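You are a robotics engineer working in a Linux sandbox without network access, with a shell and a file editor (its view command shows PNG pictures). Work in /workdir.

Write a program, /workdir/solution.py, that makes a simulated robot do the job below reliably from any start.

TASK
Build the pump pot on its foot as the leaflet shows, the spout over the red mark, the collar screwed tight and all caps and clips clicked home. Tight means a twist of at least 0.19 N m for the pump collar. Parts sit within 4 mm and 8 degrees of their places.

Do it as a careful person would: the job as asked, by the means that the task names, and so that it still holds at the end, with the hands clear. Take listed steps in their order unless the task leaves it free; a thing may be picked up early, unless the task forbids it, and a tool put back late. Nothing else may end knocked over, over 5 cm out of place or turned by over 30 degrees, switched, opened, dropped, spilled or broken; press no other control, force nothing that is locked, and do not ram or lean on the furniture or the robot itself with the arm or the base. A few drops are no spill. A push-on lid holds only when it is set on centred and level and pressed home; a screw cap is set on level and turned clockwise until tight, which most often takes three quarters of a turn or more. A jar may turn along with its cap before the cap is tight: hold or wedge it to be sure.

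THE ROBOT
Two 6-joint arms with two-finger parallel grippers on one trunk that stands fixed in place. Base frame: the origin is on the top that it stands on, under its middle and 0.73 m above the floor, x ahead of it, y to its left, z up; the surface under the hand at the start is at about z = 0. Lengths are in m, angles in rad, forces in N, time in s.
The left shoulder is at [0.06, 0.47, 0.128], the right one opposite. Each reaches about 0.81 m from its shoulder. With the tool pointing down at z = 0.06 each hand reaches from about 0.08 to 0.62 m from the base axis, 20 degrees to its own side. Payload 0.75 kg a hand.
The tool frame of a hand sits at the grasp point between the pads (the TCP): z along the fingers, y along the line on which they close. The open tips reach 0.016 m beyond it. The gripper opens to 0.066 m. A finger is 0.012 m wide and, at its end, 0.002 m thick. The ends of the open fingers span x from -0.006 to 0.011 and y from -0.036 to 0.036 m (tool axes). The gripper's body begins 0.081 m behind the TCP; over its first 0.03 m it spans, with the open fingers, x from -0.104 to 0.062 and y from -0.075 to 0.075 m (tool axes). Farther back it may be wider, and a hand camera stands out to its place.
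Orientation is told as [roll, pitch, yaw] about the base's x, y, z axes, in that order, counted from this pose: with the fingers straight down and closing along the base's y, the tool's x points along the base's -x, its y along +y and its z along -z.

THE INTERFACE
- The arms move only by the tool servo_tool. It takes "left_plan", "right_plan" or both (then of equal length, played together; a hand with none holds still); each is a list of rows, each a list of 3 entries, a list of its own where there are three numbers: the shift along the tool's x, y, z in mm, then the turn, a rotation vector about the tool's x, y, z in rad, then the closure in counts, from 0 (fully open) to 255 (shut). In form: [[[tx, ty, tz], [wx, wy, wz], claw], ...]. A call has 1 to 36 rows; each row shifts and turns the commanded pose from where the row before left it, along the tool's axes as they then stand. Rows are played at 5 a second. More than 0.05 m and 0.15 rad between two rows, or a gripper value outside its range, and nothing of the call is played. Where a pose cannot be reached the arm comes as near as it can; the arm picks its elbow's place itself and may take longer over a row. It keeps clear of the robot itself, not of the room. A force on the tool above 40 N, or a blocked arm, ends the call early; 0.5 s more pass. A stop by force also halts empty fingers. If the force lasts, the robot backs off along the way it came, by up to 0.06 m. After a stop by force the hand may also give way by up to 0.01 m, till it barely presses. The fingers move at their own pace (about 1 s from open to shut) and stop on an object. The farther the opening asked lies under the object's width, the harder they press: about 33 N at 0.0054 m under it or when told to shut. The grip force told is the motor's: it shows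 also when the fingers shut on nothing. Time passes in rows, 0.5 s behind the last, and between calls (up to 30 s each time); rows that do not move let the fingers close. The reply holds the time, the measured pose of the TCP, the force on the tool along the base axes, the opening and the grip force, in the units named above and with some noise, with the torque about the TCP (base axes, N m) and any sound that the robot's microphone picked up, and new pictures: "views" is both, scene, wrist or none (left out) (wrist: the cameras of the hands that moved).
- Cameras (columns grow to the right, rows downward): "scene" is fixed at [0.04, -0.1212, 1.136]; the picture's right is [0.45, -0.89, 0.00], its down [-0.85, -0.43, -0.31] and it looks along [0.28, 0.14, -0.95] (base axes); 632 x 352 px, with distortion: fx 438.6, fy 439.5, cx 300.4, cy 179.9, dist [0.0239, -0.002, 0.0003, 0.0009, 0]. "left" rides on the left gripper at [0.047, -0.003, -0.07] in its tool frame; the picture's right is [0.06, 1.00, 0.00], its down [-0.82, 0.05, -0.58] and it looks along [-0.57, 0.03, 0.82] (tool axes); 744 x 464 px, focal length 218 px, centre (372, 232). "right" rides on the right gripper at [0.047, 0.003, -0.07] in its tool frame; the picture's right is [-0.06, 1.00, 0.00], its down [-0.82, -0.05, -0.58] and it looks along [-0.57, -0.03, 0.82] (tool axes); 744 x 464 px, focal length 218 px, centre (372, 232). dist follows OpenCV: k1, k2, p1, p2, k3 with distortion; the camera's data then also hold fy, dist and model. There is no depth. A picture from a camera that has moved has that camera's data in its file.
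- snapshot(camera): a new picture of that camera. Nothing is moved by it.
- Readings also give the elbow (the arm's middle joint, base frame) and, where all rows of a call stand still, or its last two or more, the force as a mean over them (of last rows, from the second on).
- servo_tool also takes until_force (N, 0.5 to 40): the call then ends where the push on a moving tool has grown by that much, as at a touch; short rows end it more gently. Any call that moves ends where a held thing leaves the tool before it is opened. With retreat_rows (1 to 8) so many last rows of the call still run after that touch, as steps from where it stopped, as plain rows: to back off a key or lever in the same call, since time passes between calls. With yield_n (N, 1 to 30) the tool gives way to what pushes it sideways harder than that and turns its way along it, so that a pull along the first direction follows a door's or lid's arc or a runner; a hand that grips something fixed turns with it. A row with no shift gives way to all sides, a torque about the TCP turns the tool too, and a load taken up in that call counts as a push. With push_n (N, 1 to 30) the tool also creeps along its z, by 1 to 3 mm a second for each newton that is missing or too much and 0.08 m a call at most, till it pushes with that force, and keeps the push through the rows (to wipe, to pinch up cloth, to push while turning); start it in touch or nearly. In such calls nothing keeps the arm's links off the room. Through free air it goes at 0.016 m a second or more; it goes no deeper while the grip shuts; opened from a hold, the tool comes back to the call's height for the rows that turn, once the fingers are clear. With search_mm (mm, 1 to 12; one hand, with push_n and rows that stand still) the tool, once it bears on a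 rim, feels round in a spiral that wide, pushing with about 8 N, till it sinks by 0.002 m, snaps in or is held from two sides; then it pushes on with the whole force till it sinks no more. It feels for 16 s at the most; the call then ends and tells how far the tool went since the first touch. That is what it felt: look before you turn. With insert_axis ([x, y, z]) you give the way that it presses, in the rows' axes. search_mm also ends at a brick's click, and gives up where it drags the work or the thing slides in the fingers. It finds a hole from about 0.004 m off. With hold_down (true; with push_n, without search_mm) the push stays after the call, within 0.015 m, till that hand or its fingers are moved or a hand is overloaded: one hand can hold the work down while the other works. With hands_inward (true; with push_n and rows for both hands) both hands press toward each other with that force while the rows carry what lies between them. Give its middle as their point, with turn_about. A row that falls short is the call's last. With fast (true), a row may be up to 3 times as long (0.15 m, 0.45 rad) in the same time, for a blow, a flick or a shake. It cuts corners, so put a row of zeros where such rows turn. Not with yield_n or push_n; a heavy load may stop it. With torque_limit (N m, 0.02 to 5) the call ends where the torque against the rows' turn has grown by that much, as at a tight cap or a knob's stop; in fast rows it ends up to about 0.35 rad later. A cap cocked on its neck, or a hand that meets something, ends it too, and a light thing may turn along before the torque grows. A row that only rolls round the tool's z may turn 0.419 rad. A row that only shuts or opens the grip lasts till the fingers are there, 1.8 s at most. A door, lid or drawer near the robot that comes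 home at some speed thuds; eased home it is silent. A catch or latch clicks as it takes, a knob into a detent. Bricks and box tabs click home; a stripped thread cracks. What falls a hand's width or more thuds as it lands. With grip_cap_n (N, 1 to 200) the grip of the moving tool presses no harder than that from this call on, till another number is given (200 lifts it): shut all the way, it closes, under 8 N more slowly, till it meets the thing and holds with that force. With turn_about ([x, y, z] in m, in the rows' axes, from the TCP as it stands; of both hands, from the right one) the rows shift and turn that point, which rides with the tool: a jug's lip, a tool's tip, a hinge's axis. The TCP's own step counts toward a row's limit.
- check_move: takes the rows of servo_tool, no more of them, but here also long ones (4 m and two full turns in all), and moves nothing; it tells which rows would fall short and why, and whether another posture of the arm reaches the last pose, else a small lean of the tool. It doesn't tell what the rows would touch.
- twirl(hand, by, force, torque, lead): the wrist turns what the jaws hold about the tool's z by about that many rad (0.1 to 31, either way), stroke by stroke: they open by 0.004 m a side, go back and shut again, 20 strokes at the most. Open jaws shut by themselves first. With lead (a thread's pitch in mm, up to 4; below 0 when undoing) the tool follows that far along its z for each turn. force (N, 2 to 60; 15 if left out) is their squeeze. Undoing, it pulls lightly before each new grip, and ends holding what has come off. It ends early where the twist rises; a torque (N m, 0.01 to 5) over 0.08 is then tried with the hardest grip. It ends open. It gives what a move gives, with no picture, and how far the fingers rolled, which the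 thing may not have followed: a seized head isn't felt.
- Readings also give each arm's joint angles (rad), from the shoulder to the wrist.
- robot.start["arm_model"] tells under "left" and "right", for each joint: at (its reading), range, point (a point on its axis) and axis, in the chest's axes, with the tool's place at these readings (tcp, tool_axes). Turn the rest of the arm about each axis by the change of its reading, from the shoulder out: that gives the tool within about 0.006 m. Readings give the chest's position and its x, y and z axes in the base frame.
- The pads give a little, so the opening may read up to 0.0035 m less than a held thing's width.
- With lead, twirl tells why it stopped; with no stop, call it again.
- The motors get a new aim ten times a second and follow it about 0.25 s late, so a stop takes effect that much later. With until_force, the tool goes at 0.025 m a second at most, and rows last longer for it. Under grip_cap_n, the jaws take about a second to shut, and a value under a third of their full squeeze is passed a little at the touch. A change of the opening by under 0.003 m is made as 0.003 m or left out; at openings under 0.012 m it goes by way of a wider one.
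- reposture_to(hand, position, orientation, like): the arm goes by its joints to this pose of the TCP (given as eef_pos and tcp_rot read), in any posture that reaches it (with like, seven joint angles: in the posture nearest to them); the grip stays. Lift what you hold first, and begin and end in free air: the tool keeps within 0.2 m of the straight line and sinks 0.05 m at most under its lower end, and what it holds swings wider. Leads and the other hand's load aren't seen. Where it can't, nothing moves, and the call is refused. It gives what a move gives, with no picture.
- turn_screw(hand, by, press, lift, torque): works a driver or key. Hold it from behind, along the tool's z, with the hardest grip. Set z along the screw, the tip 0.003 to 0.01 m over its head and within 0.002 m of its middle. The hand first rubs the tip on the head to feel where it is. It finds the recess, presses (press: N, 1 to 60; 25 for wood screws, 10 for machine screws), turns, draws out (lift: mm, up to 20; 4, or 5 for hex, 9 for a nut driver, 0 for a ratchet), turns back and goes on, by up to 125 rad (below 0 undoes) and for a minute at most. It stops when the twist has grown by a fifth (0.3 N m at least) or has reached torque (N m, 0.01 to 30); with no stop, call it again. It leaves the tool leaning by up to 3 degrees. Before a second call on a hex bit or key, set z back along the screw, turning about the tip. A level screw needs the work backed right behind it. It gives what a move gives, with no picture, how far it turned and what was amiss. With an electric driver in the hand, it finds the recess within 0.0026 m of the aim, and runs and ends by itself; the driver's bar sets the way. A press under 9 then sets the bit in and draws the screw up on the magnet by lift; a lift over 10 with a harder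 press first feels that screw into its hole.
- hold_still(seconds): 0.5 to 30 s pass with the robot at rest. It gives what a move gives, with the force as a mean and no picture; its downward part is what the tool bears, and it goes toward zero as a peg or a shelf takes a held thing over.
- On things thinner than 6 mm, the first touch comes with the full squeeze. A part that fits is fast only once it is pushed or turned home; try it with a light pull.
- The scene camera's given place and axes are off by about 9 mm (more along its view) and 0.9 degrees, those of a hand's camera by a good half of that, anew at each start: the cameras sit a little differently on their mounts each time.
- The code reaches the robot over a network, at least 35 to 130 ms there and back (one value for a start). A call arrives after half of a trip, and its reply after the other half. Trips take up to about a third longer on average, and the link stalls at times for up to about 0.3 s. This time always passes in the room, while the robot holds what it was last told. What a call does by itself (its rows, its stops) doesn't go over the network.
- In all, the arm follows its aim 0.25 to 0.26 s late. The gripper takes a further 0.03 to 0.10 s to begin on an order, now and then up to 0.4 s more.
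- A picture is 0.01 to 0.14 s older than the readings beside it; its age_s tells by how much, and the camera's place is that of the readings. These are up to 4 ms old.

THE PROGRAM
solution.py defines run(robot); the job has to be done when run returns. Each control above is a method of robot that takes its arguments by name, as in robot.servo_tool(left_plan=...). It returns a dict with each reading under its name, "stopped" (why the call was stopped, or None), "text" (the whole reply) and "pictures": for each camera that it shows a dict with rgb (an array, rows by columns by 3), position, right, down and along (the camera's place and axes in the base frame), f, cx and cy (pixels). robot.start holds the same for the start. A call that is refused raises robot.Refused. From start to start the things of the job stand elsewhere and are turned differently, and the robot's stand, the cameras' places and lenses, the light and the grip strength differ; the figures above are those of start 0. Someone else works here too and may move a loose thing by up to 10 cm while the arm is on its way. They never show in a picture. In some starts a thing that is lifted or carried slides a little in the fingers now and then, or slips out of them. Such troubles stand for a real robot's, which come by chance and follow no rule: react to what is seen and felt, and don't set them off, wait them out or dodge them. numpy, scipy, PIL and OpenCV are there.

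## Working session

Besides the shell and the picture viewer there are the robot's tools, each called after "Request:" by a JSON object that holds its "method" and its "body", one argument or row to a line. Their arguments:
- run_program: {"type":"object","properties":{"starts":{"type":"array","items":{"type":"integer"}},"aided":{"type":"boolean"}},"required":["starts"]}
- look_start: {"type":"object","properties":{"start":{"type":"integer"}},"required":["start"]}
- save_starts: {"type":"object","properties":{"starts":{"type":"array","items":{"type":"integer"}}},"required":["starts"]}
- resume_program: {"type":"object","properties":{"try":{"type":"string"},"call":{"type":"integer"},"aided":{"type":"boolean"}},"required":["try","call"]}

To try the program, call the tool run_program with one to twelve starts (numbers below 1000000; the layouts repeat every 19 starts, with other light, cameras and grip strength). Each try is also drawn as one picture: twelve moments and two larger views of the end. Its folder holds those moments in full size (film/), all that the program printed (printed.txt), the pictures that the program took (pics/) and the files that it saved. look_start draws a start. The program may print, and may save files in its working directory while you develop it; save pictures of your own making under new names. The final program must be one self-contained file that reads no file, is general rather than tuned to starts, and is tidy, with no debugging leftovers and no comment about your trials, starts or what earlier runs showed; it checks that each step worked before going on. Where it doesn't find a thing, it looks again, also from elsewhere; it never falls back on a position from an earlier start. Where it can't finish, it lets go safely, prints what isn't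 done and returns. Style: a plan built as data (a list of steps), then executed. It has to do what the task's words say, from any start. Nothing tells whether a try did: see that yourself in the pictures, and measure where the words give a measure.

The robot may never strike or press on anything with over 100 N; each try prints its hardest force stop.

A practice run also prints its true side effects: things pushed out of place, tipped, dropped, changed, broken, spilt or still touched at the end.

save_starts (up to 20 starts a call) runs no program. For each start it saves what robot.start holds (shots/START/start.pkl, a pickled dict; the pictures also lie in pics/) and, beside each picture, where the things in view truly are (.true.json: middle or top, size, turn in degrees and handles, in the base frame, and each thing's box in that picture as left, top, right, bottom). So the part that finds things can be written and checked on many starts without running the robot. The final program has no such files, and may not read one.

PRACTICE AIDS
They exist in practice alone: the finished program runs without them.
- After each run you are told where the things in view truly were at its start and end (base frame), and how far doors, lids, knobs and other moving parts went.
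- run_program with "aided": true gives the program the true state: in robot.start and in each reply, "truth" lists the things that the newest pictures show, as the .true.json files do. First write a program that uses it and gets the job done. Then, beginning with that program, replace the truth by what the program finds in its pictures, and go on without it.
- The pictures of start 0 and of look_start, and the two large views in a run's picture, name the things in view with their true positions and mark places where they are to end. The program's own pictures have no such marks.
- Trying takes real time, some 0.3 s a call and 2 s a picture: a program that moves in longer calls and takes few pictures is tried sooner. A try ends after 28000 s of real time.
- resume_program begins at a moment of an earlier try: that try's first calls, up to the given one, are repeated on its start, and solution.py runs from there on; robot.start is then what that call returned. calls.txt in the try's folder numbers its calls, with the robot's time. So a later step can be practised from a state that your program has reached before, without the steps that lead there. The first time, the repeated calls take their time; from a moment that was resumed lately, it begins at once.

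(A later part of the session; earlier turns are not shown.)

```bash
cd /workdir; cat src/s6_survey.py
```

```text
# ---------------------------------------------------------------- finding things, and calibrating by them

CELL = 0.004
GRID = np.dstack(np.meshgrid(np.arange(-0.06, 0.8, CELL), np.arange(-0.74, 0.74, CELL), indexing="ij"))
TABLE = (GRID[..., 0] > 0) & (GRID[..., 0] < 0.64) & (abs(GRID[..., 1]) < 0.7)
COLOURS = {     # ranges of hue, saturation and brightness, all against the table's colour
    "yellow": ((-88, -74), (0.22, 1.8), (-1.2, 0.9)),
    "gold": ((-84, -64), (0.25, 1.8), (-1.6, 0.9)),
    "orange": ((-27, -11), (0.55, 1.5), (-1.7, 0.5)),
    "red": ((-11, 7), (0.4, 1.5), (-1.7, 0.5)),
    "blue": ((145, 168), (0.33, 1.1), (-1.3, 0.7)),
    "tan": ((-60, -40), (0.17, 0.4), (-0.8, 0.8)),
    "wood": ((-68, -48), (0.28, 0.9), (-1.2, 0.6)),
    "cream": ((-70, 25), (0.035, 0.19), (-0.8, 0.9)),
    "white": ((-999, 999), (-0.1, 0.1), (0.2, 1.3)),
    "grey": ((-999, 999), (-0.12, 0.12), (-1.2, 1.3)),
    "bright": ((-999, 999), (-0.15, 0.15), (0.08, 1.5)),
    "black": ((-999, 999), (-0.14, 0.14), (-2.4, -0.35)),
    "metal": ((-999, 999), (-0.17, 0.17), (-1.2, 1.3)),
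}
ON_TABLE = np.array([0.01, 0.01, 0.08, 0.004, 0.004, 0.0004])       # how far a thing may be off: turns and shifts
ASLANT = np.array([0.06, 0.06, 0.06, 0.003, 0.003, 0.004])
ALONG_SHELF = np.array([0.001, 0.001, 0.02, 0.0015, 0.005, 0.0003])
ON_POT = np.array([0.015, 0.015, 0.04, 0.0015, 0.0015, 0.001])
PERCHED = np.array([0.1, 0.1, 0.05, 0.002, 0.002, 0.005])
IN_HAND = np.array([0.03, 0.04, 0.02, 0.001, 0.0006, 0.001])
SLID = np.array([0.06, 0.25, 0.05, 0.003, 0.0008, 0.004])
SWINGS = [*turn(Y, np.linspace(-0.6, 0.6, 7)), *turn(X, np.linspace(-0.6, 0.6, 6))]      # of a part in the fingers
SWUNG = np.array([0.003, 0.04, 0.003, 0.0018, 0.0003, 0.0018])
ARM_ERRORS = np.r_[np.full(6, 0.03), np.full(2, 0.006), np.full(3, 0.004), np.full(3, 0.01), np.full(3, 0.005)]


def shades_of(view):
    """Hue, saturation and brightness of each pixel, against those of the table nearby."""
    if view.shades is None:
        logs = np.log((view.rgb + np.float32(10)) / (view.arm.table + 10).astype(np.float32))
        warm, cool, bright = logs[..., 0] - logs[..., 1], logs[..., 2] - logs[..., 1], logs.mean(-1)
        plain = view.free * (np.hypot(warm, cool) < 0.045) * (abs(bright) < 0.55)
        light, weight = (cv2.blur(cv2.blur(a.astype(np.float32), (75, 75)), (75, 75)) for a in (bright * plain, plain))
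        view.shades = np.dstack([np.degrees(np.arctan2(cool, warm)), np.hypot(warm, cool),
                                 bright - light / (weight + 0.03)]).astype(np.float16)
    return view.shades


def likeness(shades, colour):
    """How well each pixel has that colour, from 0 to 1."""
    low, high = np.array(COLOURS[colour], np.float32).T
    squares = ((2 * shades.astype(np.float32) - low - high) / (high - low)) ** 2
    return 1 / (1 + np.square(np.square(squares)) @ np.ones(3, np.float32))


def table_colour(views):
    spots = np.c_[RANDOM.uniform((0.1, -0.35), (0.5, 0.35), (2000, 2)), np.zeros(2000)]
    pixels = [view.project(spots) for view in views]
    return np.median(np.vstack([view.sample(view.rgb, uv)[view.sees(uv)] for view, uv in zip(views, pixels)]), 0)


def evidence(view, colour):
    """A picture that is bright where a thing of that colour may be. Metal shows by its edges and glints."""
    image = likeness(shades_of(view), colour)
    if colour == "metal":
        grey = cv2.GaussianBlur(np.log(view.rgb[..., 1] + np.float32(20)), (0, 0), 0.8)
        slope = np.hypot(*np.gradient(grey))
        image = cv2.GaussianBlur(image * np.clip(slope / 0.06 - 0.15, 0, 1), (0, 0), 1.2)
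    return image


def probes(shape, rest, colour):
    """Points on top of a shape that lies in that pose, and points just beside it."""
    above = apply(inv(rest), UP / 2)
    on = shape.edges(above, shape.radius / 10)[0] if colour == "metal" else shape.wire(shape.radius / 10)
    on = RANDOM.permutation(on[~shape.hides(above, on + 0.002 * unit(above))])
    off = RANDOM.uniform(shape.low - 0.015, shape.high + 0.015, (5000, 3))
    off = apply(rest, off[abs(shape.distance(off) - 0.012) < 0.004])
    off = off[(off[:, 2] > 0) & ~shape.hides(above * 10, apply(inv(rest), off * [1, 1, 0]))]
    return apply(rest, on[:80]), off[:80]


def score_maps(views, colour, patterns):
    """For each pattern of probes, at each cell of the grid: how much more evidence there is on them than off."""
    images = [np.dstack([evidence(view, colour) * view.free, view.free]).astype(np.float32) for view in views]
    layers = {}

    def layer(k):
        total = np.zeros(GRID.shape, np.float32)
        plane = np.array([[0, CELL, GRID[0, 0, 0]], [CELL, 0, GRID[0, 0, 1]], [0, 0, k * CELL], [0, 0, 1]])
        for view, image in zip(views, images):
            lens = np.array([[view.f, 0, view.centre[0]], [0, view.f, view.centre[1]], [0, 0, 1]])
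            H = lens @ inv(view.T)[:3] @ plane
            depth = H[2, 0] * np.arange(GRID.shape[1]) + H[2, 1] * np.arange(len(GRID))[:, None] + H[2, 2]
            weight = (depth > 0.03) / (1 + (depth / 0.4) ** 2)
            total += cv2.warpPerspective(image, H, GRID.shape[1::-1], flags=cv2.WARP_INVERSE_MAP) * weight[..., None]
        return total[..., 0] / (total[..., 1] + 0.15)

    def mean_at(points):
        total = 0
        for i, j, k in np.rint(points / CELL).astype(int):
            layers[k] = layers[k] if k in layers else layer(k)
            total = total + np.roll(layers[k], (-i, -j), (0, 1))
        return total / len(points)

    return np.array([mean_at(on) - mean_at(off) for on, off in patterns])


def best_views(views, shape, T, count=4):
    """The pictures that show most of a shape at T."""
    points = apply(T, shape.points)
    worth = [view.sees(view.project(points)).mean() ** 2 / (0.1 + norm(view.T[:3, 3] - points.mean(0))) for view in views]
    return [views[k] for k in np.argsort(worth)[::-1][:count] if worth[k] > 0.1]


def match(shape, colour, T, views, spread, frame=None, others=()):
    """Fits a shape, and tells also how much of what shows of it has the colour."""
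    found, shares = fit(shape, T, views, spread, frame, others), [np.zeros(15)]
    for view in views:
        _, uv, normals, _ = view.outline(shape, found.T, others)
        if len(uv):
            inside = uv[:, None] + normals[:, None] * np.array([[-2.5], [-1], [0.5]])
            shares.append(likeness(view.pick(shades_of(view), inside), colour).max(1))
    found.colour = np.concatenate(shares).mean()
    return found


def search(part, rests, views, region, riders):
    """The best fit of a part that lies in one of these poses on a cell of the region, under its riders."""
    spins = [turn(Z, np.arange(24 if tilt_of(rest) > 0.1 or part.spins < 3 else 1) * np.pi / 12) for rest in rests]
    poses, scores = [spun @ rest for rest, turns in zip(rests, spins) for spun in turns], 0
    for colour in (part.colour,) + part.cues:
        patterns = [probes(part.shape, rest, colour) for rest in rests]
        scores += region * score_maps(views, colour, [(apply(spun, on), apply(spun, off))
                                                      for (on, off), turns in zip(patterns, spins) for spun in turns])
    best, worth, top, play = Fit(shift()), 0, scores.max(), 0.003 + 0.08 * part.shape.radius
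    for attempt in range(30):
        if not scores.max() > 0.45 * top > 0 or attempt > 5 and best.quality > 0.45:
            break
        k, i, j = np.unravel_index(scores.argmax(), scores.shape)
        T = shift(*GRID[i, j]) @ poses[k]
        found = match(part.shape, part.colour, T, best_views(views, part.shape, T), [0.01, 0.01, 0.13, play, play, 0.0005],
                      others=[(shape, T @ at) for shape, at in riders])
        if found.quality * scores.max() ** 0.5 > worth:
            best, worth = found, found.quality * scores.max() ** 0.5
        alike = [norm(untwist(inv(poses[k]) @ other)[:3]) < 0.3 for other in poses]
        scores[np.array(alike)[:, None, None] & (norm(GRID - GRID[i, j]) < 2.5 * play)] = 0
    return best


def right_way_round(part, T, views, others=()):
    """The pose of a part that looks much the same when it is turned, or lies at a slant on something else."""
    views = best_views(views, part.shape, T, 6)
    if part.key:
        body = Shape(part.shape.profile * 1000)
        fits = [match(part.marks, part.key, T @ spun, views, [1e-4, 1e-4, 0.1, 3e-4, 3e-4, 3e-4], T, [(body, T), *others])
                for spun in turn(Z, np.arange(24) * np.pi / 12)]
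        chance = min(0.6 * max(fits, key=QUALITY).quality, 0.3)
        return max(fits, key=lambda one: (one.quality - chance) * one.count * (10 + one.T[:2, 0] @ T[:2, 0])).T
    if part.keyed:
        at = shift(*apply(T, part.shape.middle)[:2]) @ turn(Z, np.arctan2(-T[0, 1], T[1, 1]))
        fits = [match(part.shape, part.colour, at @ turn(Z, half) @ shift(*-apply(rest, part.shape.middle)[:2]) @ rest,
                      views, ON_TABLE, others=others) for rest in part.rests + part.fallen for half in (0, np.pi)]
    else:
        fits = [match(part.shape, part.colour, T, views, spread, others=others) for spread in (ON_TABLE, ASLANT)]
        fits[1].doubt = 1.14
    return max(fits, key=WORTH).T


def place_shelf(T, views):
    """The pose of the shelf, whose lip has several edges and looks alike all along; of good fits, the nearest."""
    views = best_views(views, SHELF, T, 8)
    forward = [shift(x=x) for x in np.arange(-0.024, 0.013, 0.003)]
    for moves in (forward, [shift(y=y) for y in np.arange(-0.096, 0.1, 0.008)], forward):
        fits = [match(SHELF, "wood", move @ T, views, ALONG_SHELF) for move in moves]
        best = max(fits, key=QUALITY)
        T = best.T
    return min((one.T for one in fits if one.quality >= 0.85 * best.quality), key=lambda near: near[0, 3])


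def groove_offset(view, T):
    """How far the grooves of a jacket at T lie above its middle, by a picture from the side; a list of one, or none."""
    eye, length = apply(inv(T), view.T[:3, 3]), PARTS["steel jacket"].shape.high[2]
    angles = np.arctan2(eye[1], eye[0]) + np.linspace(-0.7, 0.7, 60)[:, None]
    zs = np.arange(-0.006, length + 0.006, 0.00025)
    uv = view.project(apply(T, np.dstack(np.broadcast_arrays(0.054 * np.cos(angles), 0.054 * np.sin(angles), zs))))
    lines = np.log(view.sample(view.rgb, uv)[view.sees(uv).all(1)] + np.float32(30))
    if len(lines) < 15 or abs(eye[2] - length / 2) > 0.7 * norm(eye[:2]):
        return []
    change = norm(np.gradient(lines, axis=1)).mean(0)

    def peak(values, near, floor):
        values = values * (abs(zs - near) < 0.0045)
        return np.average(zs, weights=np.maximum(values - floor * values.max(), 1e-12))

    grooves = peak(np.convolve(change, np.ones(57), "same"), length / 2, 0.93)
    return [grooves - (peak(change, 0, 0.6) + peak(change, length, 0.6)) / 2]


def finger_sightings(arm, views):
    """Places an arm's camera by the fingers that it sees; gives where points of them show."""
    in_tool = [copy(view) for view in views]
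    for view in in_tool:
        view.T, view.own, view.free = arm.lens(), [], np.ones_like(view.free)
    view = in_tool[0]
    T = fit(fingertips(view.width), np.eye(4), in_tool, [0.015] * 3 + [0.005] * 3, arm.lens()).T
    arm.errors[11:] = untwist(inv(arm.mount) @ inv(T) @ arm.lens())
    points = np.array([(x, side * (view.width / 2 + y), z)
                       for side in (-1, 1) for x, y, z in ((0.003, 0, 0.016), (0, 0.012, -0.03))])
    return [(view, None, point, view.project(apply(T, point))) for point in points]


def rough_sightings(name, views):
    """Where a thing of a rare colour shows in each picture, while the pictures do not yet agree."""
    part = PARTS[name]
    pattern = [probes(part.shape, shift(), part.colour)]
    maps = np.array([score_maps([view], part.colour, pattern)[0] for view in views]) * TABLE
    votes = sum(cv2.dilate(cv2.blur(scores, (3, 3)), np.ones((15, 15), np.uint8)) for scores in maps)
    spot = GRID.reshape(-1, 2)[cv2.blur(votes, (15, 15)).argmax()]
    maps = (maps * (norm(GRID - spot) < 0.05)).reshape(len(views), -1)
    return [(view, name, np.r_[spot, part.shape.middle[2]],
             view.project(np.r_[GRID.reshape(-1, 2)[scores.argmax()], part.shape.middle[2]]))
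            for view, scores in zip(views, maps) if scores.max() > 0.6 * maps.max()]


def calibrate(arms, sightings, blur):
    """Finds the errors of the arms, and the places of things, that explain where the things show in the pictures.

    A sighting is (view, name, point, pixel); the point of a fingertip, which has no name, is in the tool's frame.
    """
    names = sorted({name for _, name, _, _ in sightings if name})
    groups = []
    for arm in arms:
        own = [(view.q, names.index(name) if name else -1, point, (pixel - view.centre) / view.f)
               for view, name, point, pixel in sightings if view.arm is arm]
        groups.append([np.array(column) for column in zip(*own)])

    def misses(x):
        moves = np.pad(x[34:].reshape(-1, 2), ((0, 1), (0, 1)))
        found = []
        for arm, errors, (qs, which, points, rays) in zip(arms, x[:34].reshape(2, 17), groups):
            cameras = np.where((which < 0)[:, None, None], np.eye(4), arm.tool(qs, errors)) @ arm.lens(errors)
            local = ((points + moves[which] - cameras[:, :3, 3])[:, None] @ cameras[:, :3, :3])[:, 0]
            miss = (local[:, :2] / local[:, 2:] - rays) / (blur / np.maximum(local[:, 2:], 0.15))
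            found.append((miss / (1 + (miss ** 2).sum(1, keepdims=True) / 4) ** 0.4).ravel())
        return np.concatenate(found + [x[:34] / np.tile(ARM_ERRORS, 2)])

    x = least_squares(misses, np.r_[arms[0].errors, arms[1].errors, np.zeros(2 * len(names))], x_scale=0.01,
                      max_nfev=30).x
    arms[0].errors, arms[1].errors = x[:34].reshape(2, 17)
    moves = dict(zip(names, x[34:].reshape(-1, 2)))
    return {name: point[:2] + moves[name] for _, name, point, _ in sightings if name}


SURVEY = np.array([[0.4, 0.2, 1.2, 0.5, 1.6, 1.5], [0.1, 0.0, 1.5, 0.6, 1.6, 1.4], [0.0, -0.7, 2.1, 0.4, 1.4, 2.2],
                   [1.1, 0.1, 1.5, -0.6, 1.5, 1.6], [1.2, 0.4, 1.0, 0.4, 1.8, 1.2], [1.5, 0.6, 0.8, -0.7, 1.7, -1.1],
                   [0.7, -0.1, 1.5, -0.4, 1.9, -1.7], [0.5, -0.6, 2.2, -0.6, 1.6, -1.6],
                   [0.1, -0.2, 1.7, -0.3, 1.6, -1.5]])      # postures from which an arm sees its side of the table
LANDMARKS = ("neck seal", "liner seat", "trim band", "press cap", "ball ring")
ROUND = LANDMARKS + ("pivot cap", "foot", "push plate", "bottom pan", "shoulder", "bellows", "collar")
THINGS = ROUND + ("handle holder", "glass liner", "steel jacket", "riser stand", "riser tube", "spout", "spring")
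AREA = Shape([(0, 0), (110, 0), (110, 100), (0, 100)])      # where a thing is looked for that has been moved
SURE = 0.33     # the least quality of a fit that counts as having found a thing


class Eyes:
    """Takes the pictures, and keeps the scene up to date by them."""
< truncated lines 266-295 >
...t, other.middle) - target) < other.radius + 0.12]
        heading, slant, roll = RANDOM.uniform((0, slants[0], 0), (2 * np.pi, slants[1], 2 * np.pi), (3000, 3)).T
        tools = shift(*target) @ turn(Z, heading) @ turn(Y, np.pi - slant) @ turn(Z, roll)
        tools = np.array([tool @ shift(0.03, 0, -shape.radius - RANDOM.uniform(0.06, 0.2)) for tool in tools])
        for arm in [arm for arm in scene.arms if arm not in scene.held]:
            qs = arm.joints(tools[abs(unit((tools @ arm.lens())[:, :3, 3] - target) @ square_to) < 0.3][:600])
            qs = qs[(qs[:, 4] > 0.4) & (qs[:, 2] > 0.6)]
            for q in qs[scene.clearance(arm, qs, scene.load(arm)) > 0.029][:40] if len(qs) else []:
                eye = (arm.tool(q) @ arm.lens())[:3, 3]
                local = apply(inv(T), eye)
                points = shape.edges(local, shape.radius / 4)[0]
                hidden = np.any([other.hides(apply(into, local), apply(into, points + unit(local - points) * 0.002))
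                                 for other, into in things] + [np.zeros(len(points))], 0)
                fresh = min([norm(unit(eye - target) - unit(view.T[:3, 3] - target)) for view in taken] + [0.9])
                choices.append(((1 - hidden.mean()) * (0.2 + fresh) / norm(eye - target) - 0.15 * norm(q - arm.q), arm, q))
        for _, arm, q in sorted(choices, key=lambda choice: -choice[0])[:3]:
            with suppress(NoWay):
                scene.go(arm, q)
                return self.look(arm)
        raise NoWay("no camera gets a view of that place")

    def locate(self, name, views, spread, start=None, colour=None):
        """Measures a thing where it is thought to be, or from the given pose on."""
        scene, part = self.scene, PARTS[name]
        return match(part.shape, colour or part.colour, scene.at[name] if start is None else start, views, spread,
                     others=scene.things([name, *scene.doubts]) + scene.in_hands())

    def locate_pot(self, name, view, known):
        """Measures a part of the pot from a known place on; its turn only if the picture shows what tells it."""
        scene, marks = self.scene, PARTS[name].marks
        T = shift(*(known - scene.at[name])[:2, 3]) @ scene.at[name]
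        telling = marks is not None and len(view.outline(marks, T, scene.things() + scene.in_hands())[0]) > 15
        return self.locate(name, [view], ON_POT * [1, 1, 1 if telling else 0.02, 1, 1, 1], T)

    def tell_ends(self, name):
        """Finds out which end of the jacket is its top: the one that its grooves lie nearer to."""
        scene, shape, views, offsets = self.scene, PARTS[name].shape, [], []
        while len(views) < 6 and (len(offsets) < 2 or abs(np.sum(offsets)) < 0.0014):
            views.append(self.look_at(shape, scene.at[name], views, [name], (0, 1.5), scene.at[name][:3, 2]))
            found = self.locate(name, views[-1:], ON_TABLE)
            if found.quality < 0.7 * SURE and not offsets:
                scene.doubts.add(name)
                raise Trouble(f"the {name} is not where it was")
            offsets += np.clip(groove_offset(views[-1].without(views[-1].own), found.T), -0.0012, 0.0012).tolist()
        log('grooves', np.array(offsets) * 1e3)  # DEV
        if np.sum(offsets) < 0:
            scene.at[name] = scene.at[name] @ end_for_end(shape.high[2] * 1000)[0]

    def tell_sides(self, name):
        """Finds out which side of the spout is up, by close pictures from low down."""
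        scene, views = self.scene, []
        for _ in range(2):
            views.append(self.look_at(PARTS[name].shape, scene.at[name], views, [name], (0.5, 1.3)))
        scene.at[name] = right_way_round(PARTS[name], scene.at[name], views, scene.things([name]))

    def measure_hold(self, view):
        """Measures how the part sits in the hand, which it may have slid in; gives how well the edges match."""
        name, grasp = self.scene.held[view.arm]
        part, pad, T = PARTS[name], view.tool @ shift(*PAD), view.tool @ inv(grasp)

        def tried(spread, sunk=0.0, swing=np.eye(4)):
            found = match(part.shape, part.colour, pad @ swing @ inv(pad) @ shift(z=-sunk) @ T, [view], spread, pad,
                          self.scene.things())
            move = untwist(inv(pad) @ found.T @ inv(T) @ pad)
            found.doubt = 1 + 0.1 * (spread is SLID) + 0.7 * norm(move[:3]) + 8 * norm(move[3:]) + 40 / (found.count + 1)
            return found

        fits = [tried(IN_HAND * [1, 0.1, 1, 0.3, 1, 0.3])] if part.edgewise else [tried(IN_HAND), tried(SLID)]
        if max(fits, key=WORTH).match < 0.52 and not part.edgewise:
            fits += [tried(SLID, sunk, swing) for sunk in (0, 0.007, 0.014) for swing in SWINGS]
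        found = max(fits, key=WORTH)
        if found.match > 0.25:
            self.scene.held[view.arm] = name, inv(found.T) @ view.tool
        return found.match

    def watch(self, arm, on):
        """Has the other hand measure the held part against the pot, from the side that its own camera does not show."""
        scene, watcher = self.scene, self.scene.other(arm)
        name, grasp = scene.held[arm]
        part, T, pad = PARTS[name], arm.tool() @ inv(grasp), arm.tool() @ shift(*PAD)
        views = [self.look(watcher)] if abs(watcher.q - watcher.home)[:3].max() > 0.1 else []
        for attempt in range(2):
            for square_to in np.cross(pad[:3, 1], UP) * [[1], [0.45]]:
                with suppress(NoWay):
                    if len(views) == attempt:
                        views.append(self.look_at(PARTS[on].shape, scene.at[on], views, [on], (0.8, 1.5), square_to))
            if len(views) <= attempt:
                break
            view, pot = views[-1], self.locate_pot(on, views[-1], scene.at[on])
            onto = shift(*(scene.at[on] - pot.T)[:3, 3])
            view.T = onto @ view.T
            found = max((match(part.shape, part.colour, pad @ turn(Y, swing) @ inv(pad) @ T, [view], SWUNG, pad,
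                               scene.things()) for swing in ((0, -0.1, 0.1, -0.2, 0.2) if part.edgewise else (0,))), key=QUALITY)
            if min(pot.quality / 0.8, found.quality) > SURE and found.count > 35:
                scene.held[arm] = name, inv(found.T) @ arm.tool()
                return scene.place_pot(on, onto @ pot.T)

    def measure_pot(self):
        """Measures where the pot stands and how its shoulder is turned, by close pictures from two sides."""
        scene, part, views = self.scene, PARTS["shoulder"], []
        for _ in range(2):
            views.append(self.look_at(part.marks, scene.at["shoulder"], views, slants=(0.15, 0.8)))
        T = self.locate("shoulder", views, ON_POT * [1, 1, 1, 2, 2, 1]).T
        T = right_way_round(part, T, views, scene.things(["shoulder", "spout"]))
        scene.place_pot("shoulder", T)
        fits = [self.locate("shoulder", [view], ON_POT) for view in views]
        moves = [untwist(inv(T) @ found.T) for found in fits if found.quality > 0.7 * SURE]
        if not moves:
            scene.doubts.add("foot")
            raise Trouble("the pot is not where it was")
        scene.place_pot("shoulder", T @ twist(np.mean(moves, 0)))

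    def measure_seat(self, name, goal, highest, views):
        """Measures a part that has been let go: at its goal, or caught anywhere up to that far above it."""
        part = PARTS[name]

        def tried(T, spread=PERCHED):
            found = self.locate(name, views, spread, T, "grey" if part.colour == "white" else None)    # in the shade
            found.match *= found.count / (found.count + 15) * (1 if spread is ON_POT else 0.83)
            return found

        fits = [tried(goal, ON_POT), tried(goal)]
        if fits[0].quality < 0.6:
            lean = turn(X, min(0.013 / part.shape.high[0], 0.45))
            fits += [tried(shift(z=height) @ goal) for height in np.arange(0.008, highest + 0.006, 0.008)]
            fits += [tried(shift(z=highest - 0.01) @ goal @ spun @ lean) for spun in turn(Z, np.arange(8) * np.pi / 4)]
        found = max(fits, key=QUALITY)
        self.scene.at[name] = found.T
        return found

    def review(self, view, but):
        """Doubts the things on the table that ought to show well in a picture and do not."""
        scene = self.scene
        for name in set(THINGS) - {but, *scene.pot} - scene.doubts & set(scene.at):
            shape, T = PARTS[name].shape, scene.at[name]
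            if norm(T[:3, 3] - view.T[:3, 3]) < 0.5 and view.sees(view.project(apply(T, shape.points))).mean() > 0.5:
                found = self.locate(name, [view], ON_TABLE)
                if found.count > 50 and found.quality < 0.85 * SURE:
                    scene.doubts.add(name)

    def find(self, name, views, region, rests=None, along=()):
        """Searches a region for a thing and those that go along with it, in the pictures less what else is known."""
        scene, part = self.scene, PARTS[name]
        others = scene.things([name, *along, *scene.doubts])
        known = [thing for thing in scene.fixtures() if thing[0] not in (ROOM, UNSEEN)] + others
        riders = [(PARTS[one].shape, inv(scene.at[name]) @ scene.at[one]) for one in along if one != name]
        cells = np.c_[GRID[region], np.full(region.sum(), 0.01)]
        region = region.copy()
        region[region] = np.min([shape.distance(apply(inv(T), cells))
                                 for shape, T in scene.fixtures() if shape is not UNSEEN], 0) > 0.01
        found = search(part, rests or part.rests, [view.without(known + view.own) for view in views], region, riders)
        if found.quality > SURE and (part.keyed or tilt_of(found.T) > 0.1):
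            found.T = right_way_round(part, found.T, views, others)
        return found

    def calibrate_by(self, sightings, blurs, views):
        for blur in blurs:
            places = calibrate(self.scene.arms, sightings, blur)
        for view in views:
            view.orient()
        for name, place in places.items():
            self.scene.at[name] = pose(turn(Z, yaw_of(self.scene.at.get(name, shift())))[:3, :3], np.r_[place, 0])

    def sightings(self, names, views, play):
        """Where each of these upright things shows in each picture."""
        found = []
        for name in names:
            shape, T = PARTS[name].shape, self.scene.at[name]
            for view in best_views(views, shape, T, 12):
                seen = self.locate(name, [view], [1e-3] * 3 + [play] * 3)
                if seen.match > 0.4 and seen.colour > 0.4 and norm(view.T[:3, 3] - T[:3, 3]) < 0.55:
                    found.append((view, name, apply(T, np.r_[0, 0, shape.middle[2]]),
                                  view.project(apply(seen.T, np.r_[0, 0, shape.middle[2]]))))
        return found

    def survey(self, views):
        """Calibrates the arms by the pictures and finds the things in them."""
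        scene, fingers = self.scene, []
        for arm in scene.arms:
            own = [view for view in views if view.arm is arm]
            fingers += finger_sightings(arm, own[:6])
            for view in own:
                view.orient()
            arm.table = table_colour(own)
        bare = [view.without(view.own) for view in views]
        self.calibrate_by(fingers + sum((rough_sightings(name, bare) for name in LANDMARKS), []), (0.01, 0.003), views)
        for play in (0.006, 0.002):
            self.calibrate_by(fingers + self.sightings(LANDMARKS, views, play), (play / 2, play / 4), views)
        shelf = self.find("shelf", views, TABLE & (GRID[..., 0] > 0.45) & (abs(GRID[..., 1]) < 0.3))
        if shelf.quality < 0.12:
            raise Trouble("the shelf with the leaflet is not to be seen")
        scene.at["shelf"] = T = place_shelf(shelf.T, views)
        scene.room = [(ROOM, T), (LEAFLET, T)]
        for name in THINGS:
            found = self.find(name, views, TABLE)
            self.note(name, found.T)
            if found.quality < SURE:
                scene.doubts.add(name)
            if name == ROUND[-1]:
                sightings = self.sightings([one for one in ROUND if one not in scene.doubts], views, 0.002)
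                self.calibrate_by(fingers + sightings, (0.001, 0.0005), views)

    def note(self, name, T):
        self.scene.at[name] = T
        self.scene.doubts.discard(name)
        if name == "handle holder" and "handle" not in self.scene.pot:
            self.note("handle", T @ shift(z=0.007))

    def check_top(self, views):
        """Counts the part that was put on last as loose again if it is gone from its place and lies on the table."""
        scene, name = self.scene, self.scene.pot[-1]
        T = scene.at[name]
        found = self.measure_seat(name, T, 0.0, views)
        if name != "foot" and found.count > 60 and found.quality < 0.5 * SURE:
            scene.doubts.add(scene.pot.pop())
            with suppress(NoWay):
                if self.find_again(name):
                    return
            scene.doubts.discard(name)
        scene.add_to_pot(name, T)

    def find_again(self, name):
        """Looks for a thing round where it was, then over the whole table; tells whether it is found."""
        scene, views = self.scene, []
        if name not in scene.doubts:
            return True
        for arm in scene.held:
            scene.park(arm)
        if name in scene.pot:       # the pot is known by its widest part
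            marker = [one for one in ("foot", "bottom pan", "trim band") if one in scene.pot][-1]
            along, rests = scene.pot, [shift(z=scene.at[marker][2, 3])]
        elif name == "handle" and norm((scene.at[name] - scene.at["handle holder"])[:3, 3]) < 0.015:
            marker, along, rests = "handle holder", [name], None
        else:
            marker, along, rests = name, [], PARTS[name].rests + PARTS[name].fallen
        last = scene.at[marker]
        for reach in (0.14, np.inf):
            if reach < 1:
                for _ in range(3):
                    views.append(self.look_at(AREA, shift(*last[:2, 3]), views, along, (0, 0.6)))
            else:
                views += self.look_round([arm for arm in scene.arms if arm not in scene.held], 0.15)
            found = self.locate(marker, views[:3], ON_TABLE)
            if found.quality < 1.4 * SURE:
                found = self.find(marker, views, TABLE & (norm(GRID - last[:2, 3]) < reach), rests, along)
            if found.quality > SURE:
                break
        else:
            return False
        scene.doubts.discard(name)
        if name in scene.pot:
            scene.move_pot(shift(*(found.T - last)[:2, 3]))
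            if norm((found.T - last)[:2, 3]) > 0.005:
                scene.at["foot"] = right_way_round(PARTS["foot"], scene.at["foot"], views, scene.things(["foot"]))
            if "shoulder" in scene.pot:
                self.measure_pot()
            self.check_top(views[:3])
        else:
            self.note(marker, found.T)
        return True
```

```bash
cd /workdir; cat src/s4_arm.py; cat src/dbg.py; cat m1.py; cat t51.py
```

```text
# ---------------------------------------------------------------- the arms

UPPER_ARM, UPPER_BEND, FOREARM, HAND = np.hypot(0.3, 0.06), np.arctan2(0.06, 0.3), 0.3, 0.2
JOINT_LOW = np.array([-2.9, -1.7, 0.42, -2.93, 0.22, -2.93])        # the wrist is never straightened
JOINT_HIGH = np.array([2.9, 1.15, 3.0, 2.93, 2.08, 2.93])
STIFFNESS = np.array([170.0, 230.0, 300.0, 60.0, 80.0, 20.0])                       # N m / rad
FRICTION = np.array([1.5, 16, 5.5, 1.5, 5, 2]) / 1000       # how far a moving joint lags behind its aim
SAG = np.array([0, -5, 0, 2, 0, 0]) / 1000
NEAR_ENOUGH = np.array([1.5, 4, 3, 3, 3, 4]) / 1000
SHUT, EMPTY = 255, 0.0013        # the closure of a grip, and the width under which it holds nothing
ROLL_PITCH_YAW_ZERO = np.diag([-1.0, 1.0, -1.0])


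def hand_balls(width):
    """Balls (x, y, z, radius) that fill the hand, with the room that each piece of it is to be given."""
    balls = [(x, y, z, 0.008) for x in (-0.012, 0.011) for y in np.linspace(-0.071, 0.071, 10) for z in (-0.079, -0.091)]
    balls += [(0.047, 0, -0.079, 0.019), (-0.085, 0, -0.114, 0.035), (-0.05, 0, -0.118, 0.027), (-0.028, 0, -0.086, 0.02),
              (-0.016, 0, -0.116, 0.034), (-0.01, 0, -0.157, 0.046), (0, 0, -0.2, 0.047)]
    for back in (0.002, 0.007, 0.014, 0.024, 0.038, 0.054, 0.07, 0.083):
        inner, outer = 0.07 * back, min(0.44 * back + 0.0005, 0.028)
        radius = (outer - inner) / 2
        low, high = max(-0.0021 - 0.36 * back, -0.029), min(0.0083 + 0.24 * back, 0.026)
        balls += [(x, side * (width / 2 + inner + radius), 0.016 - back, radius + 0.03 * back)
                  for side in (-1, 1) for x in np.linspace(low + radius, high - radius, 3)]
    return np.array(balls)


class Arm:
    """One arm. Its joint angles q are those that it reads; poses are true ones, by way of the calibration."""

    def __init__(self, robot, side):
        self.robot, self.side = robot, side
        self.sign = -1 if side == "left" else 1
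        self.shoulder = np.array([0.06, -0.47 * self.sign, 0.128])
        self.home = np.array([0.0, -0.35, 1.75, 0.0, 1.55, 0.0])
        self.errors = np.zeros(17)      # joint offsets, tilt and shift of the base, turn and shift of the camera
        self.sag, self.way = SAG.copy(), np.zeros(6)
        self.read(robot.start)
        self.aim, self.claw = self.q.copy(), 0
        self.mount = inv(self.links(self.q)[2]) @ camera_pose(robot.start["pictures"][side])
        self.table = None               # the colour of the table to its camera
        self.clicks = 0                 # how many were heard while it moved, less the pops of clips that came apart
        self.barred = []                # postures that it could not be taken to
        self.adrift = False             # whether it has been stopped since its aim was last known exactly

    # ---- kinematics

    def links(self, q):
        """The poses of upper arm, forearm and tool of an arm without errors."""
        q = np.moveaxis(q, -1, 0)
        upper = shift(*self.shoulder) @ turn(Z, self.sign * q[0]) @ turn(Y, q[1])
        fore = upper @ shift(0.06, 0, 0.3) @ turn(Y, q[2])
        wrist = turn(Z, self.sign * q[3]) @ turn(Y, q[4]) @ turn(Z, self.sign * q[5])
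        return upper, fore, fore @ shift(z=FOREARM) @ wrist @ shift(z=HAND)

    def solve(self, T):
        """The joint angles of an arm without errors; NaN where T is out of reach."""
        wrist = T[..., :3, 3] - T[..., :3, 2] * HAND - self.shoulder
        heading = np.arctan2(wrist[..., 1], wrist[..., 0])
        cosine = ((wrist ** 2).sum(-1) - UPPER_ARM ** 2 - FOREARM ** 2) / (2 * UPPER_ARM * FOREARM)
        bend = np.arccos(np.clip(cosine, -1, 1))
        lean = (np.arctan2(norm(wrist[..., :2]), wrist[..., 2])
                - np.arctan2(FOREARM * np.sin(bend), UPPER_ARM + FOREARM * np.cos(bend)))
        M = turn(Y, -lean - bend) @ turn(Z, -heading) @ T
        roll = self.sign * np.arctan2(M[..., 1, 2], M[..., 0, 2])
        spin = self.sign * np.arctan2(M[..., 2, 1], -M[..., 2, 0])
        q = np.stack([self.sign * heading, lean - UPPER_BEND, bend + UPPER_BEND, roll,
                      np.arccos(np.clip(M[..., 2, 2], -1, 1)), spin], -1)
        return np.where((abs(cosine) < 1)[..., None], q, np.nan)

    def base(self, errors):
        return shift(*self.shoulder) @ twist(np.r_[errors[6:8], 0, errors[8:11]]) @ shift(*-self.shoulder)

    def tool(self, q=None, errors=None):
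        q, errors = self.q if q is None else q, self.errors if errors is None else errors
        return self.base(errors) @ self.links(q + errors[:6])[2]

    def lens(self, errors=None):
        """The camera in the tool's frame."""
        return self.mount @ twist((self.errors if errors is None else errors)[11:])

    def joints(self, T):
        """The joint angles that bring the tool to T; NaN where there are none."""
        q = self.solve(inv(self.base(self.errors)) @ T) - self.errors[:6]
        return np.where(((q > JOINT_LOW) & (q < JOINT_HIGH)).all(-1)[..., None], q, np.nan)

    def balls(self, q, in_hand):
        """The middles and radii of balls that fill the arm and those given in the tool's frame."""
        upper, fore, tool = (self.base(self.errors) @ link for link in self.links(q + self.errors[:6]))
        on_upper = np.array([(0, 0, 0.12, 0.05), (0, 0, 0.19, 0.045), (0, 0, 0.25, 0.045), (0, 0, 0.3, 0.05)])
        on_fore = np.c_[np.zeros((6, 2)), np.linspace(0, 0.25, 6), (0.06, 0.05, 0.04, 0.04, 0.045, 0.045)]
        sets = ((upper, on_upper), (fore, on_fore), (tool, in_hand))
        middles = [balls[:, :3] @ np.swapaxes(T[..., :3, :3], -1, -2) + T[..., None, :3, 3] for T, balls in sets]
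        return np.concatenate(middles, -2), np.concatenate([balls[:, 3] for _, balls in sets])

    def give(self, point, wrench):
        """How far the aim has to lie beyond the joints for the tool to exert a torque and force at a point."""
        T = self.tool()
        motions = [untwist(shift(*-point) @ self.tool(self.q + step) @ inv(T) @ shift(*point)) / 1e-4
                   for step in np.eye(6) * 1e-4]
        return np.array(motions) @ wrench / STIFFNESS

    # ---- motion

    def read(self, reply):
        rotation = Rotation.from_euler("xyz", reply[self.side + "_tcp_rot"]).as_matrix() @ ROLL_PITCH_YAW_ZERO
        coarse = np.array(reply[self.side + "_joint angles"])[[0, 1, 3, 4, 5, 6]]
        fine = self.solve(pose(rotation, reply[self.side + "_eef_pos"]))
        self.q = fine if abs(fine - coarse).max() < 0.03 else coarse
        self.width = reply[self.side + "_width"]
        self.force = np.array(reply[self.side + "_force"])
        self.torque = np.array(reply[self.side + "_ft_torque"])

    def play(self, aims, again=4, **options):
        """Sends the motors through a list of joint aims, one row each unless they lie too far apart."""
        qs = [self.aim]
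        for aim in aims:
            step = abs(aim - qs[-1])
            count = int(max(step.sum() / 0.14, step @ [0.8, 0.8, 0.5, 0.2, 0.2, 0] / 0.048)) + 1
            move = untwist(inv(self.links(qs[-1])[2]) @ self.links(aim)[2])
            if norm(move[:3]) < 0.145 and norm(move[3:]) < 0.048 and step.max() < 0.16:
                count = 1
            qs.extend(np.linspace(qs[-1], aim, count + 1)[1:])
        poses = self.links(np.array(qs))[2]
        moves = [untwist(inv(a) @ b) for a, b in zip(poses, poses[1:])]
        rows = [[(move[3:] * 1000).tolist(), move[:3].tolist(), self.claw] for move in moves]
        for first in range(0, len(rows), 36):
            plan = {self.side + "_plan": rows[first:first + 36]}
            if len(rows) > 4 and "hand would fall short" in self.robot.check_move(**plan)["text"]:
                self.barred.append(qs[-1])
                raise NoWay(f"the {self.side} arm cannot go that way")
            reply = self.robot.servo_tool(**plan, **options)
            self.read(reply)
            self.aim = qs[min(first + 36, len(rows))]
            self.clicks += sum(line.count("snap") + line.count("click") - line.count("pop")
                               for line in reply["text"].splitlines() if line.startswith("heard"))
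            if reply["stopped"]:
                self.aim, self.adrift = self.q.copy(), True
                if "left the tool" not in reply["text"] or not again:
                    self.barred.append(self.q)
                    raise Trouble(f"the {self.side} arm was stopped: {reply['stopped']}")
                self.play([self.aim], again // 2)       # a soft part may only seem to have left: the width tells
                return self.play(qs[min(norm(qs - self.q).argmin() + 1, len(rows)):], again - 1, **options)
            if "out of reach" in reply["text"] or abs(self.q - self.aim).max() > 0.15:
                self.aim, self.adrift = self.q + self.sag + self.way * FRICTION, True
                self.barred.append(self.q)
                raise Trouble(f"the {self.side} arm did not get where it was sent")
            if self.claw == SHUT and self.width < EMPTY:
                self.claw -= 1
                raise Trouble(f"the {self.side} hand is empty")
        return reply

    def travel(self, waypoints, pace=1.0):
        """Goes through joint angles, gently at both ends, leading each joint by the lag of its friction."""
        path = np.vstack([np.linspace(a, b, 21)[:-1] for a, b in zip([self.q] + waypoints, waypoints)] + waypoints[-1:])
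        tools = self.links(path)[2]
        effort = np.maximum(norm(np.diff(tools[:, :3, 3], axis=0)) / 0.04, norm(np.diff(path, axis=0)) / 0.13) / pace
        done = np.r_[0, np.cumsum(effort + 1e-9)]
        count = int(done[-1] + min(done[-1] * 2, 3)) + 1
        speed = np.minimum(np.minimum(np.arange(count) + 1, np.arange(count, 0, -1) * 0.7), 3)
        marks = np.cumsum(speed) / speed.sum() * done[-1]
        qs = np.array([np.interp(marks, done, column) for column in path.T]).T
        aims = []
        for before, q in zip(np.vstack([self.q, qs]), qs):
            self.way = np.where(abs(q - before) > NEAR_ENOUGH / count, np.sign(q - before), self.way)
            aims.append(q + self.sag + self.way * FRICTION)
        self.play(aims)

    def learn(self, wanted, gain):
        self.sag = np.clip(self.sag + gain * np.clip(wanted - self.q, -0.008, 0.008), SAG - 0.035, SAG + 0.035)

    def reach(self, T):
        q = self.joints(T)
        if np.isnan(q).any():
            raise NoWay(f"the {self.side} arm cannot reach that far")
        return q

    def glide(self, T, pace=0.5):
        """Moves the tool to T along a straight line."""
        start = self.tool()
        move = untwist(inv(start) @ T)
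        count = int(max(norm(move[3:]) / 0.015, norm(move[:3]) / 0.1)) + 1
        qs = [self.reach(start @ twist(move * (k + 1) / count)) for k in range(count)]
        if abs(np.diff([self.q] + qs, axis=0)).max() > 0.8:
            raise NoWay(f"the {self.side} wrist would have to swing round")
        self.travel(qs, pace)
        self.learn(qs[-1], 0.3)

    def nudge(self, T, gain=0.5, beyond=0.0):
        """One small step toward T; in free air it learns how the joints sag."""
        wanted = self.reach(T)
        moving = abs(wanted - self.q) > NEAR_ENOUGH
        self.way = np.where(moving, np.sign(wanted - self.q), self.way)
        self.play([wanted + self.sag + self.way * FRICTION + beyond])
        self.learn(wanted, gain * (moving | (FRICTION < 0.003)))

    def settle(self, T, point=PAD, within=0.0005, tries=8, upright=0.4):
        """Nudges till a point of the tool lies where it does at T; a miss in height counts by the share upright."""
        for attempt in range(tries):
            now = self.tool()
            miss = apply(T, point) - apply(now, point)
            if max(norm(miss * [1, 1, upright]), 0.06 * norm(untwist(inv(now) @ T)[:3])) < within * (1 + attempt / 8):
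                break
            self.nudge(T)

    def relax(self):
        """Stays where it is, and pushes no more."""
        self.play([self.q + self.sag + self.way * FRICTION])

    def regain(self):
        """After a stop, it is not known just where the motors aim: this sets their aim anew."""
        T = self.links(self.q + SAG)[2]
        angles = Rotation.from_matrix(T[:3, :3] @ ROLL_PITCH_YAW_ZERO).as_euler("xyz")
        with suppress(self.robot.Refused):
            reply = self.robot.reposture_to(hand=self.side, position=T[:3, 3].tolist(), orientation=angles.tolist(),
                                            like=np.insert(self.q, 2, 0).tolist())
            self.aim, self.sag, self.adrift = self.q + SAG, SAG.copy(), False
            self.read(reply)

    def jaws(self, width, squeeze=200):
        self.claw = int(np.clip(round(SHUT * (1 - width / FULL_OPEN)), 0, SHUT))
        self.play([self.aim], grip_cap_n=squeeze)


# ======== development harness
import pickle, os, time, sys, traceback
np.set_printoptions(precision=1,suppress=True,linewidth=200)
NAMES={'turntable foot':'foot','wide glass liner':'glass liner','pump bellows':'bellows','pump spring':'spring','pot shoulder':'shoulder','pouring spout':'spout','pump collar':'collar','carrying handle':'handle','handle rest':'handle holder','tube stand':'riser stand'}
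class Spy:
    def __init__(s,r,n=0): LOGF[0]=open('log.txt','w');s.r=r;s.start=r.start;s.Refused=r.Refused;s.n=n;s.clock=r.start.get('clock',0);s.truth={};s.seen=set();s.note(r.start)
    def note(s,d):
        if d.get('truth'): s.seen=set()
        for t in d.get('truth') or []:
            o=s.truth.get(NAMES.get(t['name'],t['name']))
            if o and SPY[0] and norm(np.array(o['centre'])-t['centre'])>.012 and (max(o['centre'][2],t['centre'][2])<.03 or t['name'] in('wide glass liner','pot shoulder','carrying handle','tube stand','steel jacket') and t['centre'][2]<.075) and abs(o['centre'][2]-t['centre'][2])<.003: log('MOVED',t['name'],o['centre'],t['centre'])
            s.truth[NAMES.get(t['name'],t['name'])]=t;s.seen.add(NAMES.get(t['name'],t['name']))
    def __getattr__(s,k):
        def f(**kw):
            assert s.clock<LIMIT[0],'dev time limit';assert not os.path.exists('/workdir/STOP'),'dev stop';d=getattr(s.r,k)(**kw);s.n+=1;s.clock=d.get('clock',s.clock);s.note(d)
            for l in d['text'].split('\n'):
                if not l.startswith(('left_','right_','chest','clock','left joints','right joints','taken','stops so','every row')) and l.strip(): log('  >>',l[:200])
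            return d
        return f
LIMIT=[2900];SPY=[None];LOGF=[None]
def log(*a): _print('[%d %.0f]'%(SPY[0].n,SPY[0].clock) if SPY[0] else '',*a,flush=True,file=LOGF[0] or sys.stdout)
_print=print
def print(*a,**k):
    _print(*a,**k)
    if SPY[0]: log('!!',*a)
def dmm(T): x=untwist(T);return '%s° %smm'%(np.degrees(x[:3]),x[3:]*1e3)
def nameof(shape): return next((n for n,p in PARTS.items() if p.shape is shape),'?')
def overlay(v,shape,Ts,others=(),n=300,half=None):
    P=apply(Ts[-1],shape.middle);a=P-v.T[:3,3];D=norm(a);a=a/D;r=unit(np.cross(v.T[:3,1],a));d=np.cross(a,r);half=half or min(shape.radius*1.25+.008,D*1.3)
    uu,vv=np.meshgrid(*[np.linspace(-half,half,n)]*2);m=v.project(P+uu[...,None]*r+vv[...,None]*d).astype('f')
    im=np.ascontiguousarray((255*(cv2.remap(v.rgb,m[...,0],m[...,1],cv2.INTER_CUBIC)[...,::-1]/255.)**.65).astype('uint8'))
    for T,c in zip(Ts[::-1],((0,255,0),(255,0,255))):
        Xp=v.outline(shape,T,others,max(3,half/D*v.f/14))[0]-v.T[:3,3]
        for w in (np.c_[Xp@r,Xp@d]/(Xp@a)[:,None]*D/half+1)/2*(n-1): cv2.circle(im,tuple((np.clip(w,-99,999)*16).astype(int).tolist()),13,c,-1,cv2.LINE_AA,4)
    return im
def vsave(v):
    if not hasattr(v,'tag'):
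        v.tag='%04d'%SPY[0].n+'_%d_%d'%(FITS[0],id(v)%9973);cv2.imwrite('fits/v%s.png'%v.tag,v.rgb)
    return dict(tag=v.tag,f=v.f,centre=v.centre,side=v.arm.side,q=v.q,width=v.width,balls=v.balls,errors=v.arm.errors,mount=v.arm.mount,table=v.arm.table)
_match=match;FITS=[0];QUIET=[0]
def match(shape,colour,T,views,spread,frame=None,others=()):
    r=_match(shape,colour,T,views,spread,frame,others)
    if QUIET[0] or not SPY[0]: return r
    n=nameof(shape);t=SPY[0].truth.get(n) if n in SPY[0].seen else None;FITS[0]+=1;tag='%04d_%03d_%s'%(SPY[0].n,FITS[0],n.replace(' ',''))
    F=pose(position=apply(T,shape.middle)) if frame is None else frame;who=[f.name for f in traceback.extract_stack() if f.name in('approach','take','sight','check_home','put_down','align','bring_fingers')][-1:]
    log('fit',*who,n,'hand' if frame is not None else '','m%.2f c%.2f n%d'%(r.match,r.colour,r.count),'moved',dmm(inv(F)@r.T@inv(T)@F),'mid',apply(r.T,shape.middle)*1e3,'tilt %.1f'%np.degrees(tilt_of(r.T)),*(['true',np.array(t['centre'])*1e3,t['tilt'],t['yaw']] if t else []))
    os.makedirs('fits',exist_ok=True)
    for k,v in enumerate(views[-1:]):
        im=overlay(v,shape,[r.T],others);cv2.putText(im,tag+' %.2f'%r.quality,(2,12),0,.42,(0,0,255));cv2.imwrite('fits/%s.jpg'%tag,im)
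    pickle.dump((n,T,[vsave(v) for v in views],spread,frame,[(nameof(s),a) for s,a in others],r.T,t),open('fits/%s.pkl'%tag,'wb'))
    return r
def hush(cls,name):
    f=getattr(cls,name)
    def g(*a,**k):
        QUIET[0]+=1
        try: return f(*a,**k)
        finally: QUIET[0]-=1
    setattr(cls,name,g)
hush(Eyes,'survey');hush(Eyes,'review');hush(Eyes,'find_again')
def trace(cls,name,show=lambda *a,**k:''):
    f=getattr(cls,name)
    def g(*a,**k):
        r=f(*a,**k)
        if SPY[0]: log(name,show(r,*a,**k))
        return r
    setattr(cls,name,g)
trace(Scene,'next_move',lambda r,s,n,*a,**k:'%s %s w%.0f cost %.1f pitch %.0f stop %s'%(n,r[0].arm.side,r[0].width*1e3,r[0].cost,np.degrees(np.pi-tilt_of(r[0].grasp)),None if r[1] is None else r[1][:2,3]*1e3))
trace(Eyes,'find',lambda r,s,n,*a,**k:'%s m%.2f c%.2f %s tilt %.0f %s'%(n,r.match,r.colour,apply(r.T,PARTS[n].shape.middle)*1e3,np.degrees(tilt_of(r.T)),SPY[0].truth.get(n,{}).get('centre','')))
trace(Eyes,'review',lambda r,s,*a:s.scene.doubts or '')
trace(Arm,'jaws',lambda r,s,*a,**k:'%s %.1f'%(s.side,s.width*1e3))
trace(Arm,'settle',lambda r,s,T,point=PAD,*a,**k:str((apply(s.tool(),point)-apply(T,point))*1e3)+' %.1f°'%np.degrees(norm(untwist(inv(T)@s.tool())[:3])))
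_play=Arm.play;WATCH=[None]
def play(s,aims,*a,**k):
    r=_play(s,aims,*a,**k)
    if WATCH[0]: G,g=WATCH[0];log('   at',(apply(s.tool(),g)-apply(G,g))*1e3,'%.1f°'%np.degrees(norm(untwist(inv(G)@s.tool())[:3])),'F',s.force,'w%.1f'%(s.width*1e3))
    return r
Arm.play=play
_lower=Job.lower
def lower(s,arm,T,point,force,*a,**k):
    WATCH[0]=(T,point)
    try: r=_lower(s,arm,T,point,force,*a,**k)
    finally: WATCH[0]=None
    log('lower',force,(apply(arm.tool(),point)-apply(T,point))*1e3,'F',arm.force);return r
Job.lower=lower
_check=Job.check_home
def check_home(s,step,arm):
    try: _check(s,step,arm)
    except Trouble as e:
        t=SPY[0].truth.get(step.part);G=s.place_of(step);m=apply(G,PARTS[step.part].shape.middle)
        if t and abs(t['centre'][2]-m[2])<.004 and norm(np.array(t['centre'])-m)<.015:
            print('FALSE ALARM',e)
        raise
Job.check_home=check_home
def save(job,tag):
    sc=job.scene;S=dict(n=SPY[0].n,at=sc.at,pot=sc.pot,doubts=sc.doubts,held={a.side:v for a,v in sc.held.items()},arms=[{k:v for k,v in a.__dict__.items() if k!='robot'} for a in sc.arms])
    pickle.dump(S,open('ck_%s.pkl'%tag,'wb'));log('== checkpoint',tag,*(['TRUE',*[np.array(SPY[0].truth[n]['centre'])*1e3 for n in sc.pot[-1:] if n in SPY[0].truth]]))
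def restore(robot,path):
    S=pickle.load(open(path,'rb'));SPY[0]=Spy(robot,S['n']);job=Job.__new__(Job);arms=[]
    for d in S['arms']: a=Arm.__new__(Arm);a.__dict__.update(d);a.robot=SPY[0];arms.append(a)
    sc=job.scene=Scene(arms);job.eyes=Eyes(sc);job.failures=0;sc.at,sc.pot,sc.doubts=S['at'],S['pot'],S['doubts'];sc.room=[(ROOM,sc.at['shelf']),(LEAFLET,sc.at['shelf'])]
    sc.held={a:S['held'][a.side] for a in arms if a.side in S['held']};return job
def devrun(robot,ck=None,first=0,last=99):
    if ck: job=restore(robot,ck)
    else: SPY[0]=Spy(robot);job=Job(SPY[0])
    try:
        for k,step in list(enumerate(PLAN))[first:last+1]:
            log('=====',k,step.action,step.part)
            if not job.carry_out(step): print('GAVE UP',k,step.action,step.part);break
            save(job,k)
        else: print('BUILT','owed',job.clicks_owed(PLAN[-1]))
        job.finish()
    except Exception: log(traceback.format_exc());raise


def run(robot):
    devrun(robot)
from rp import *
import re,sys
PART=sys.argv[1];tag=PART.replace(' ','')
for run in sorted(sum((glob.glob('runs/%s_*'%r) for r in sys.argv[2:]),[])):
    L=open(run+'/log.txt').read().split('\n');on=False;low=None;hand=None;pitch=None;ease=False;last=None;jaw=None
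    for l in L:
        if '=====' in l: on=PART in l and 'fit' in l
        if not on: continue
        m=re.match(r'\[(\d+) \d+\] (.*)',l)
        if not m: continue
        c,t=int(m.group(1)),m.group(2)
        if t.startswith('next_move'): pitch=t.split()[3][0]+re.search(r'pitch (\d+)',t).group(1)
        if t.startswith('fit sight '+PART): hand=c
        if t.startswith('fit bring_fingers'): ease=True
        if t.startswith('lower'): low=t
        if t.startswith('fit check_home') and low:
            f=sorted(glob.glob(run+'/fits/%04d_*%s.pkl'%(c,tag)));best=None
            Q=[float(x.group(1))*float(x.group(2)) for k in L if k.startswith('[%d '%c) and 'fit check_home' in k for x in [re.search(r'm([\d.]+) c([\d.]+)',k)]]
            R=pickle.load(open(f[int(np.argmax(Q))],'rb'))[6]
            H=pickle.load(open(sorted(glob.glob(run+'/fits/%04d_*%s.pkl'%(hand,tag)))[-1],'rb'));pad,Th=H[4],H[6]
            u=unit((pad-Th)[:2,3]);cam=unit(pad[:2,0]);hi=-unit(R[:2,2]);ang=lambda a,b:np.degrees(np.arctan2(a[0]*b[1]-a[1]*b[0],a@b))
            tr=re.search(r'true \[(.*)\] (\d+)',t);xy=np.array(re.search(r'\[(.*?)\]',low).group(1).split(),float)
            s=np.sign(ang(u,cam))
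            print(run[5:].replace('_start','/'),'EASE' if ease else '%4s'%pitch,'z%5.1f'%xy[2],'off pinch %4.1f cam %4.1f'%(xy[:2]@u,xy[:2]@cam),'htilt %.0f'%np.degrees(tilt_of(Th)),'->',tr and (tr.group(1).split()[2],tr.group(2)),('high at %4.0f'%(ang(u,hi)*s)) if tilt_of(R)>.12 else '',low.split('F')[-1]);low=None;ease=False
```

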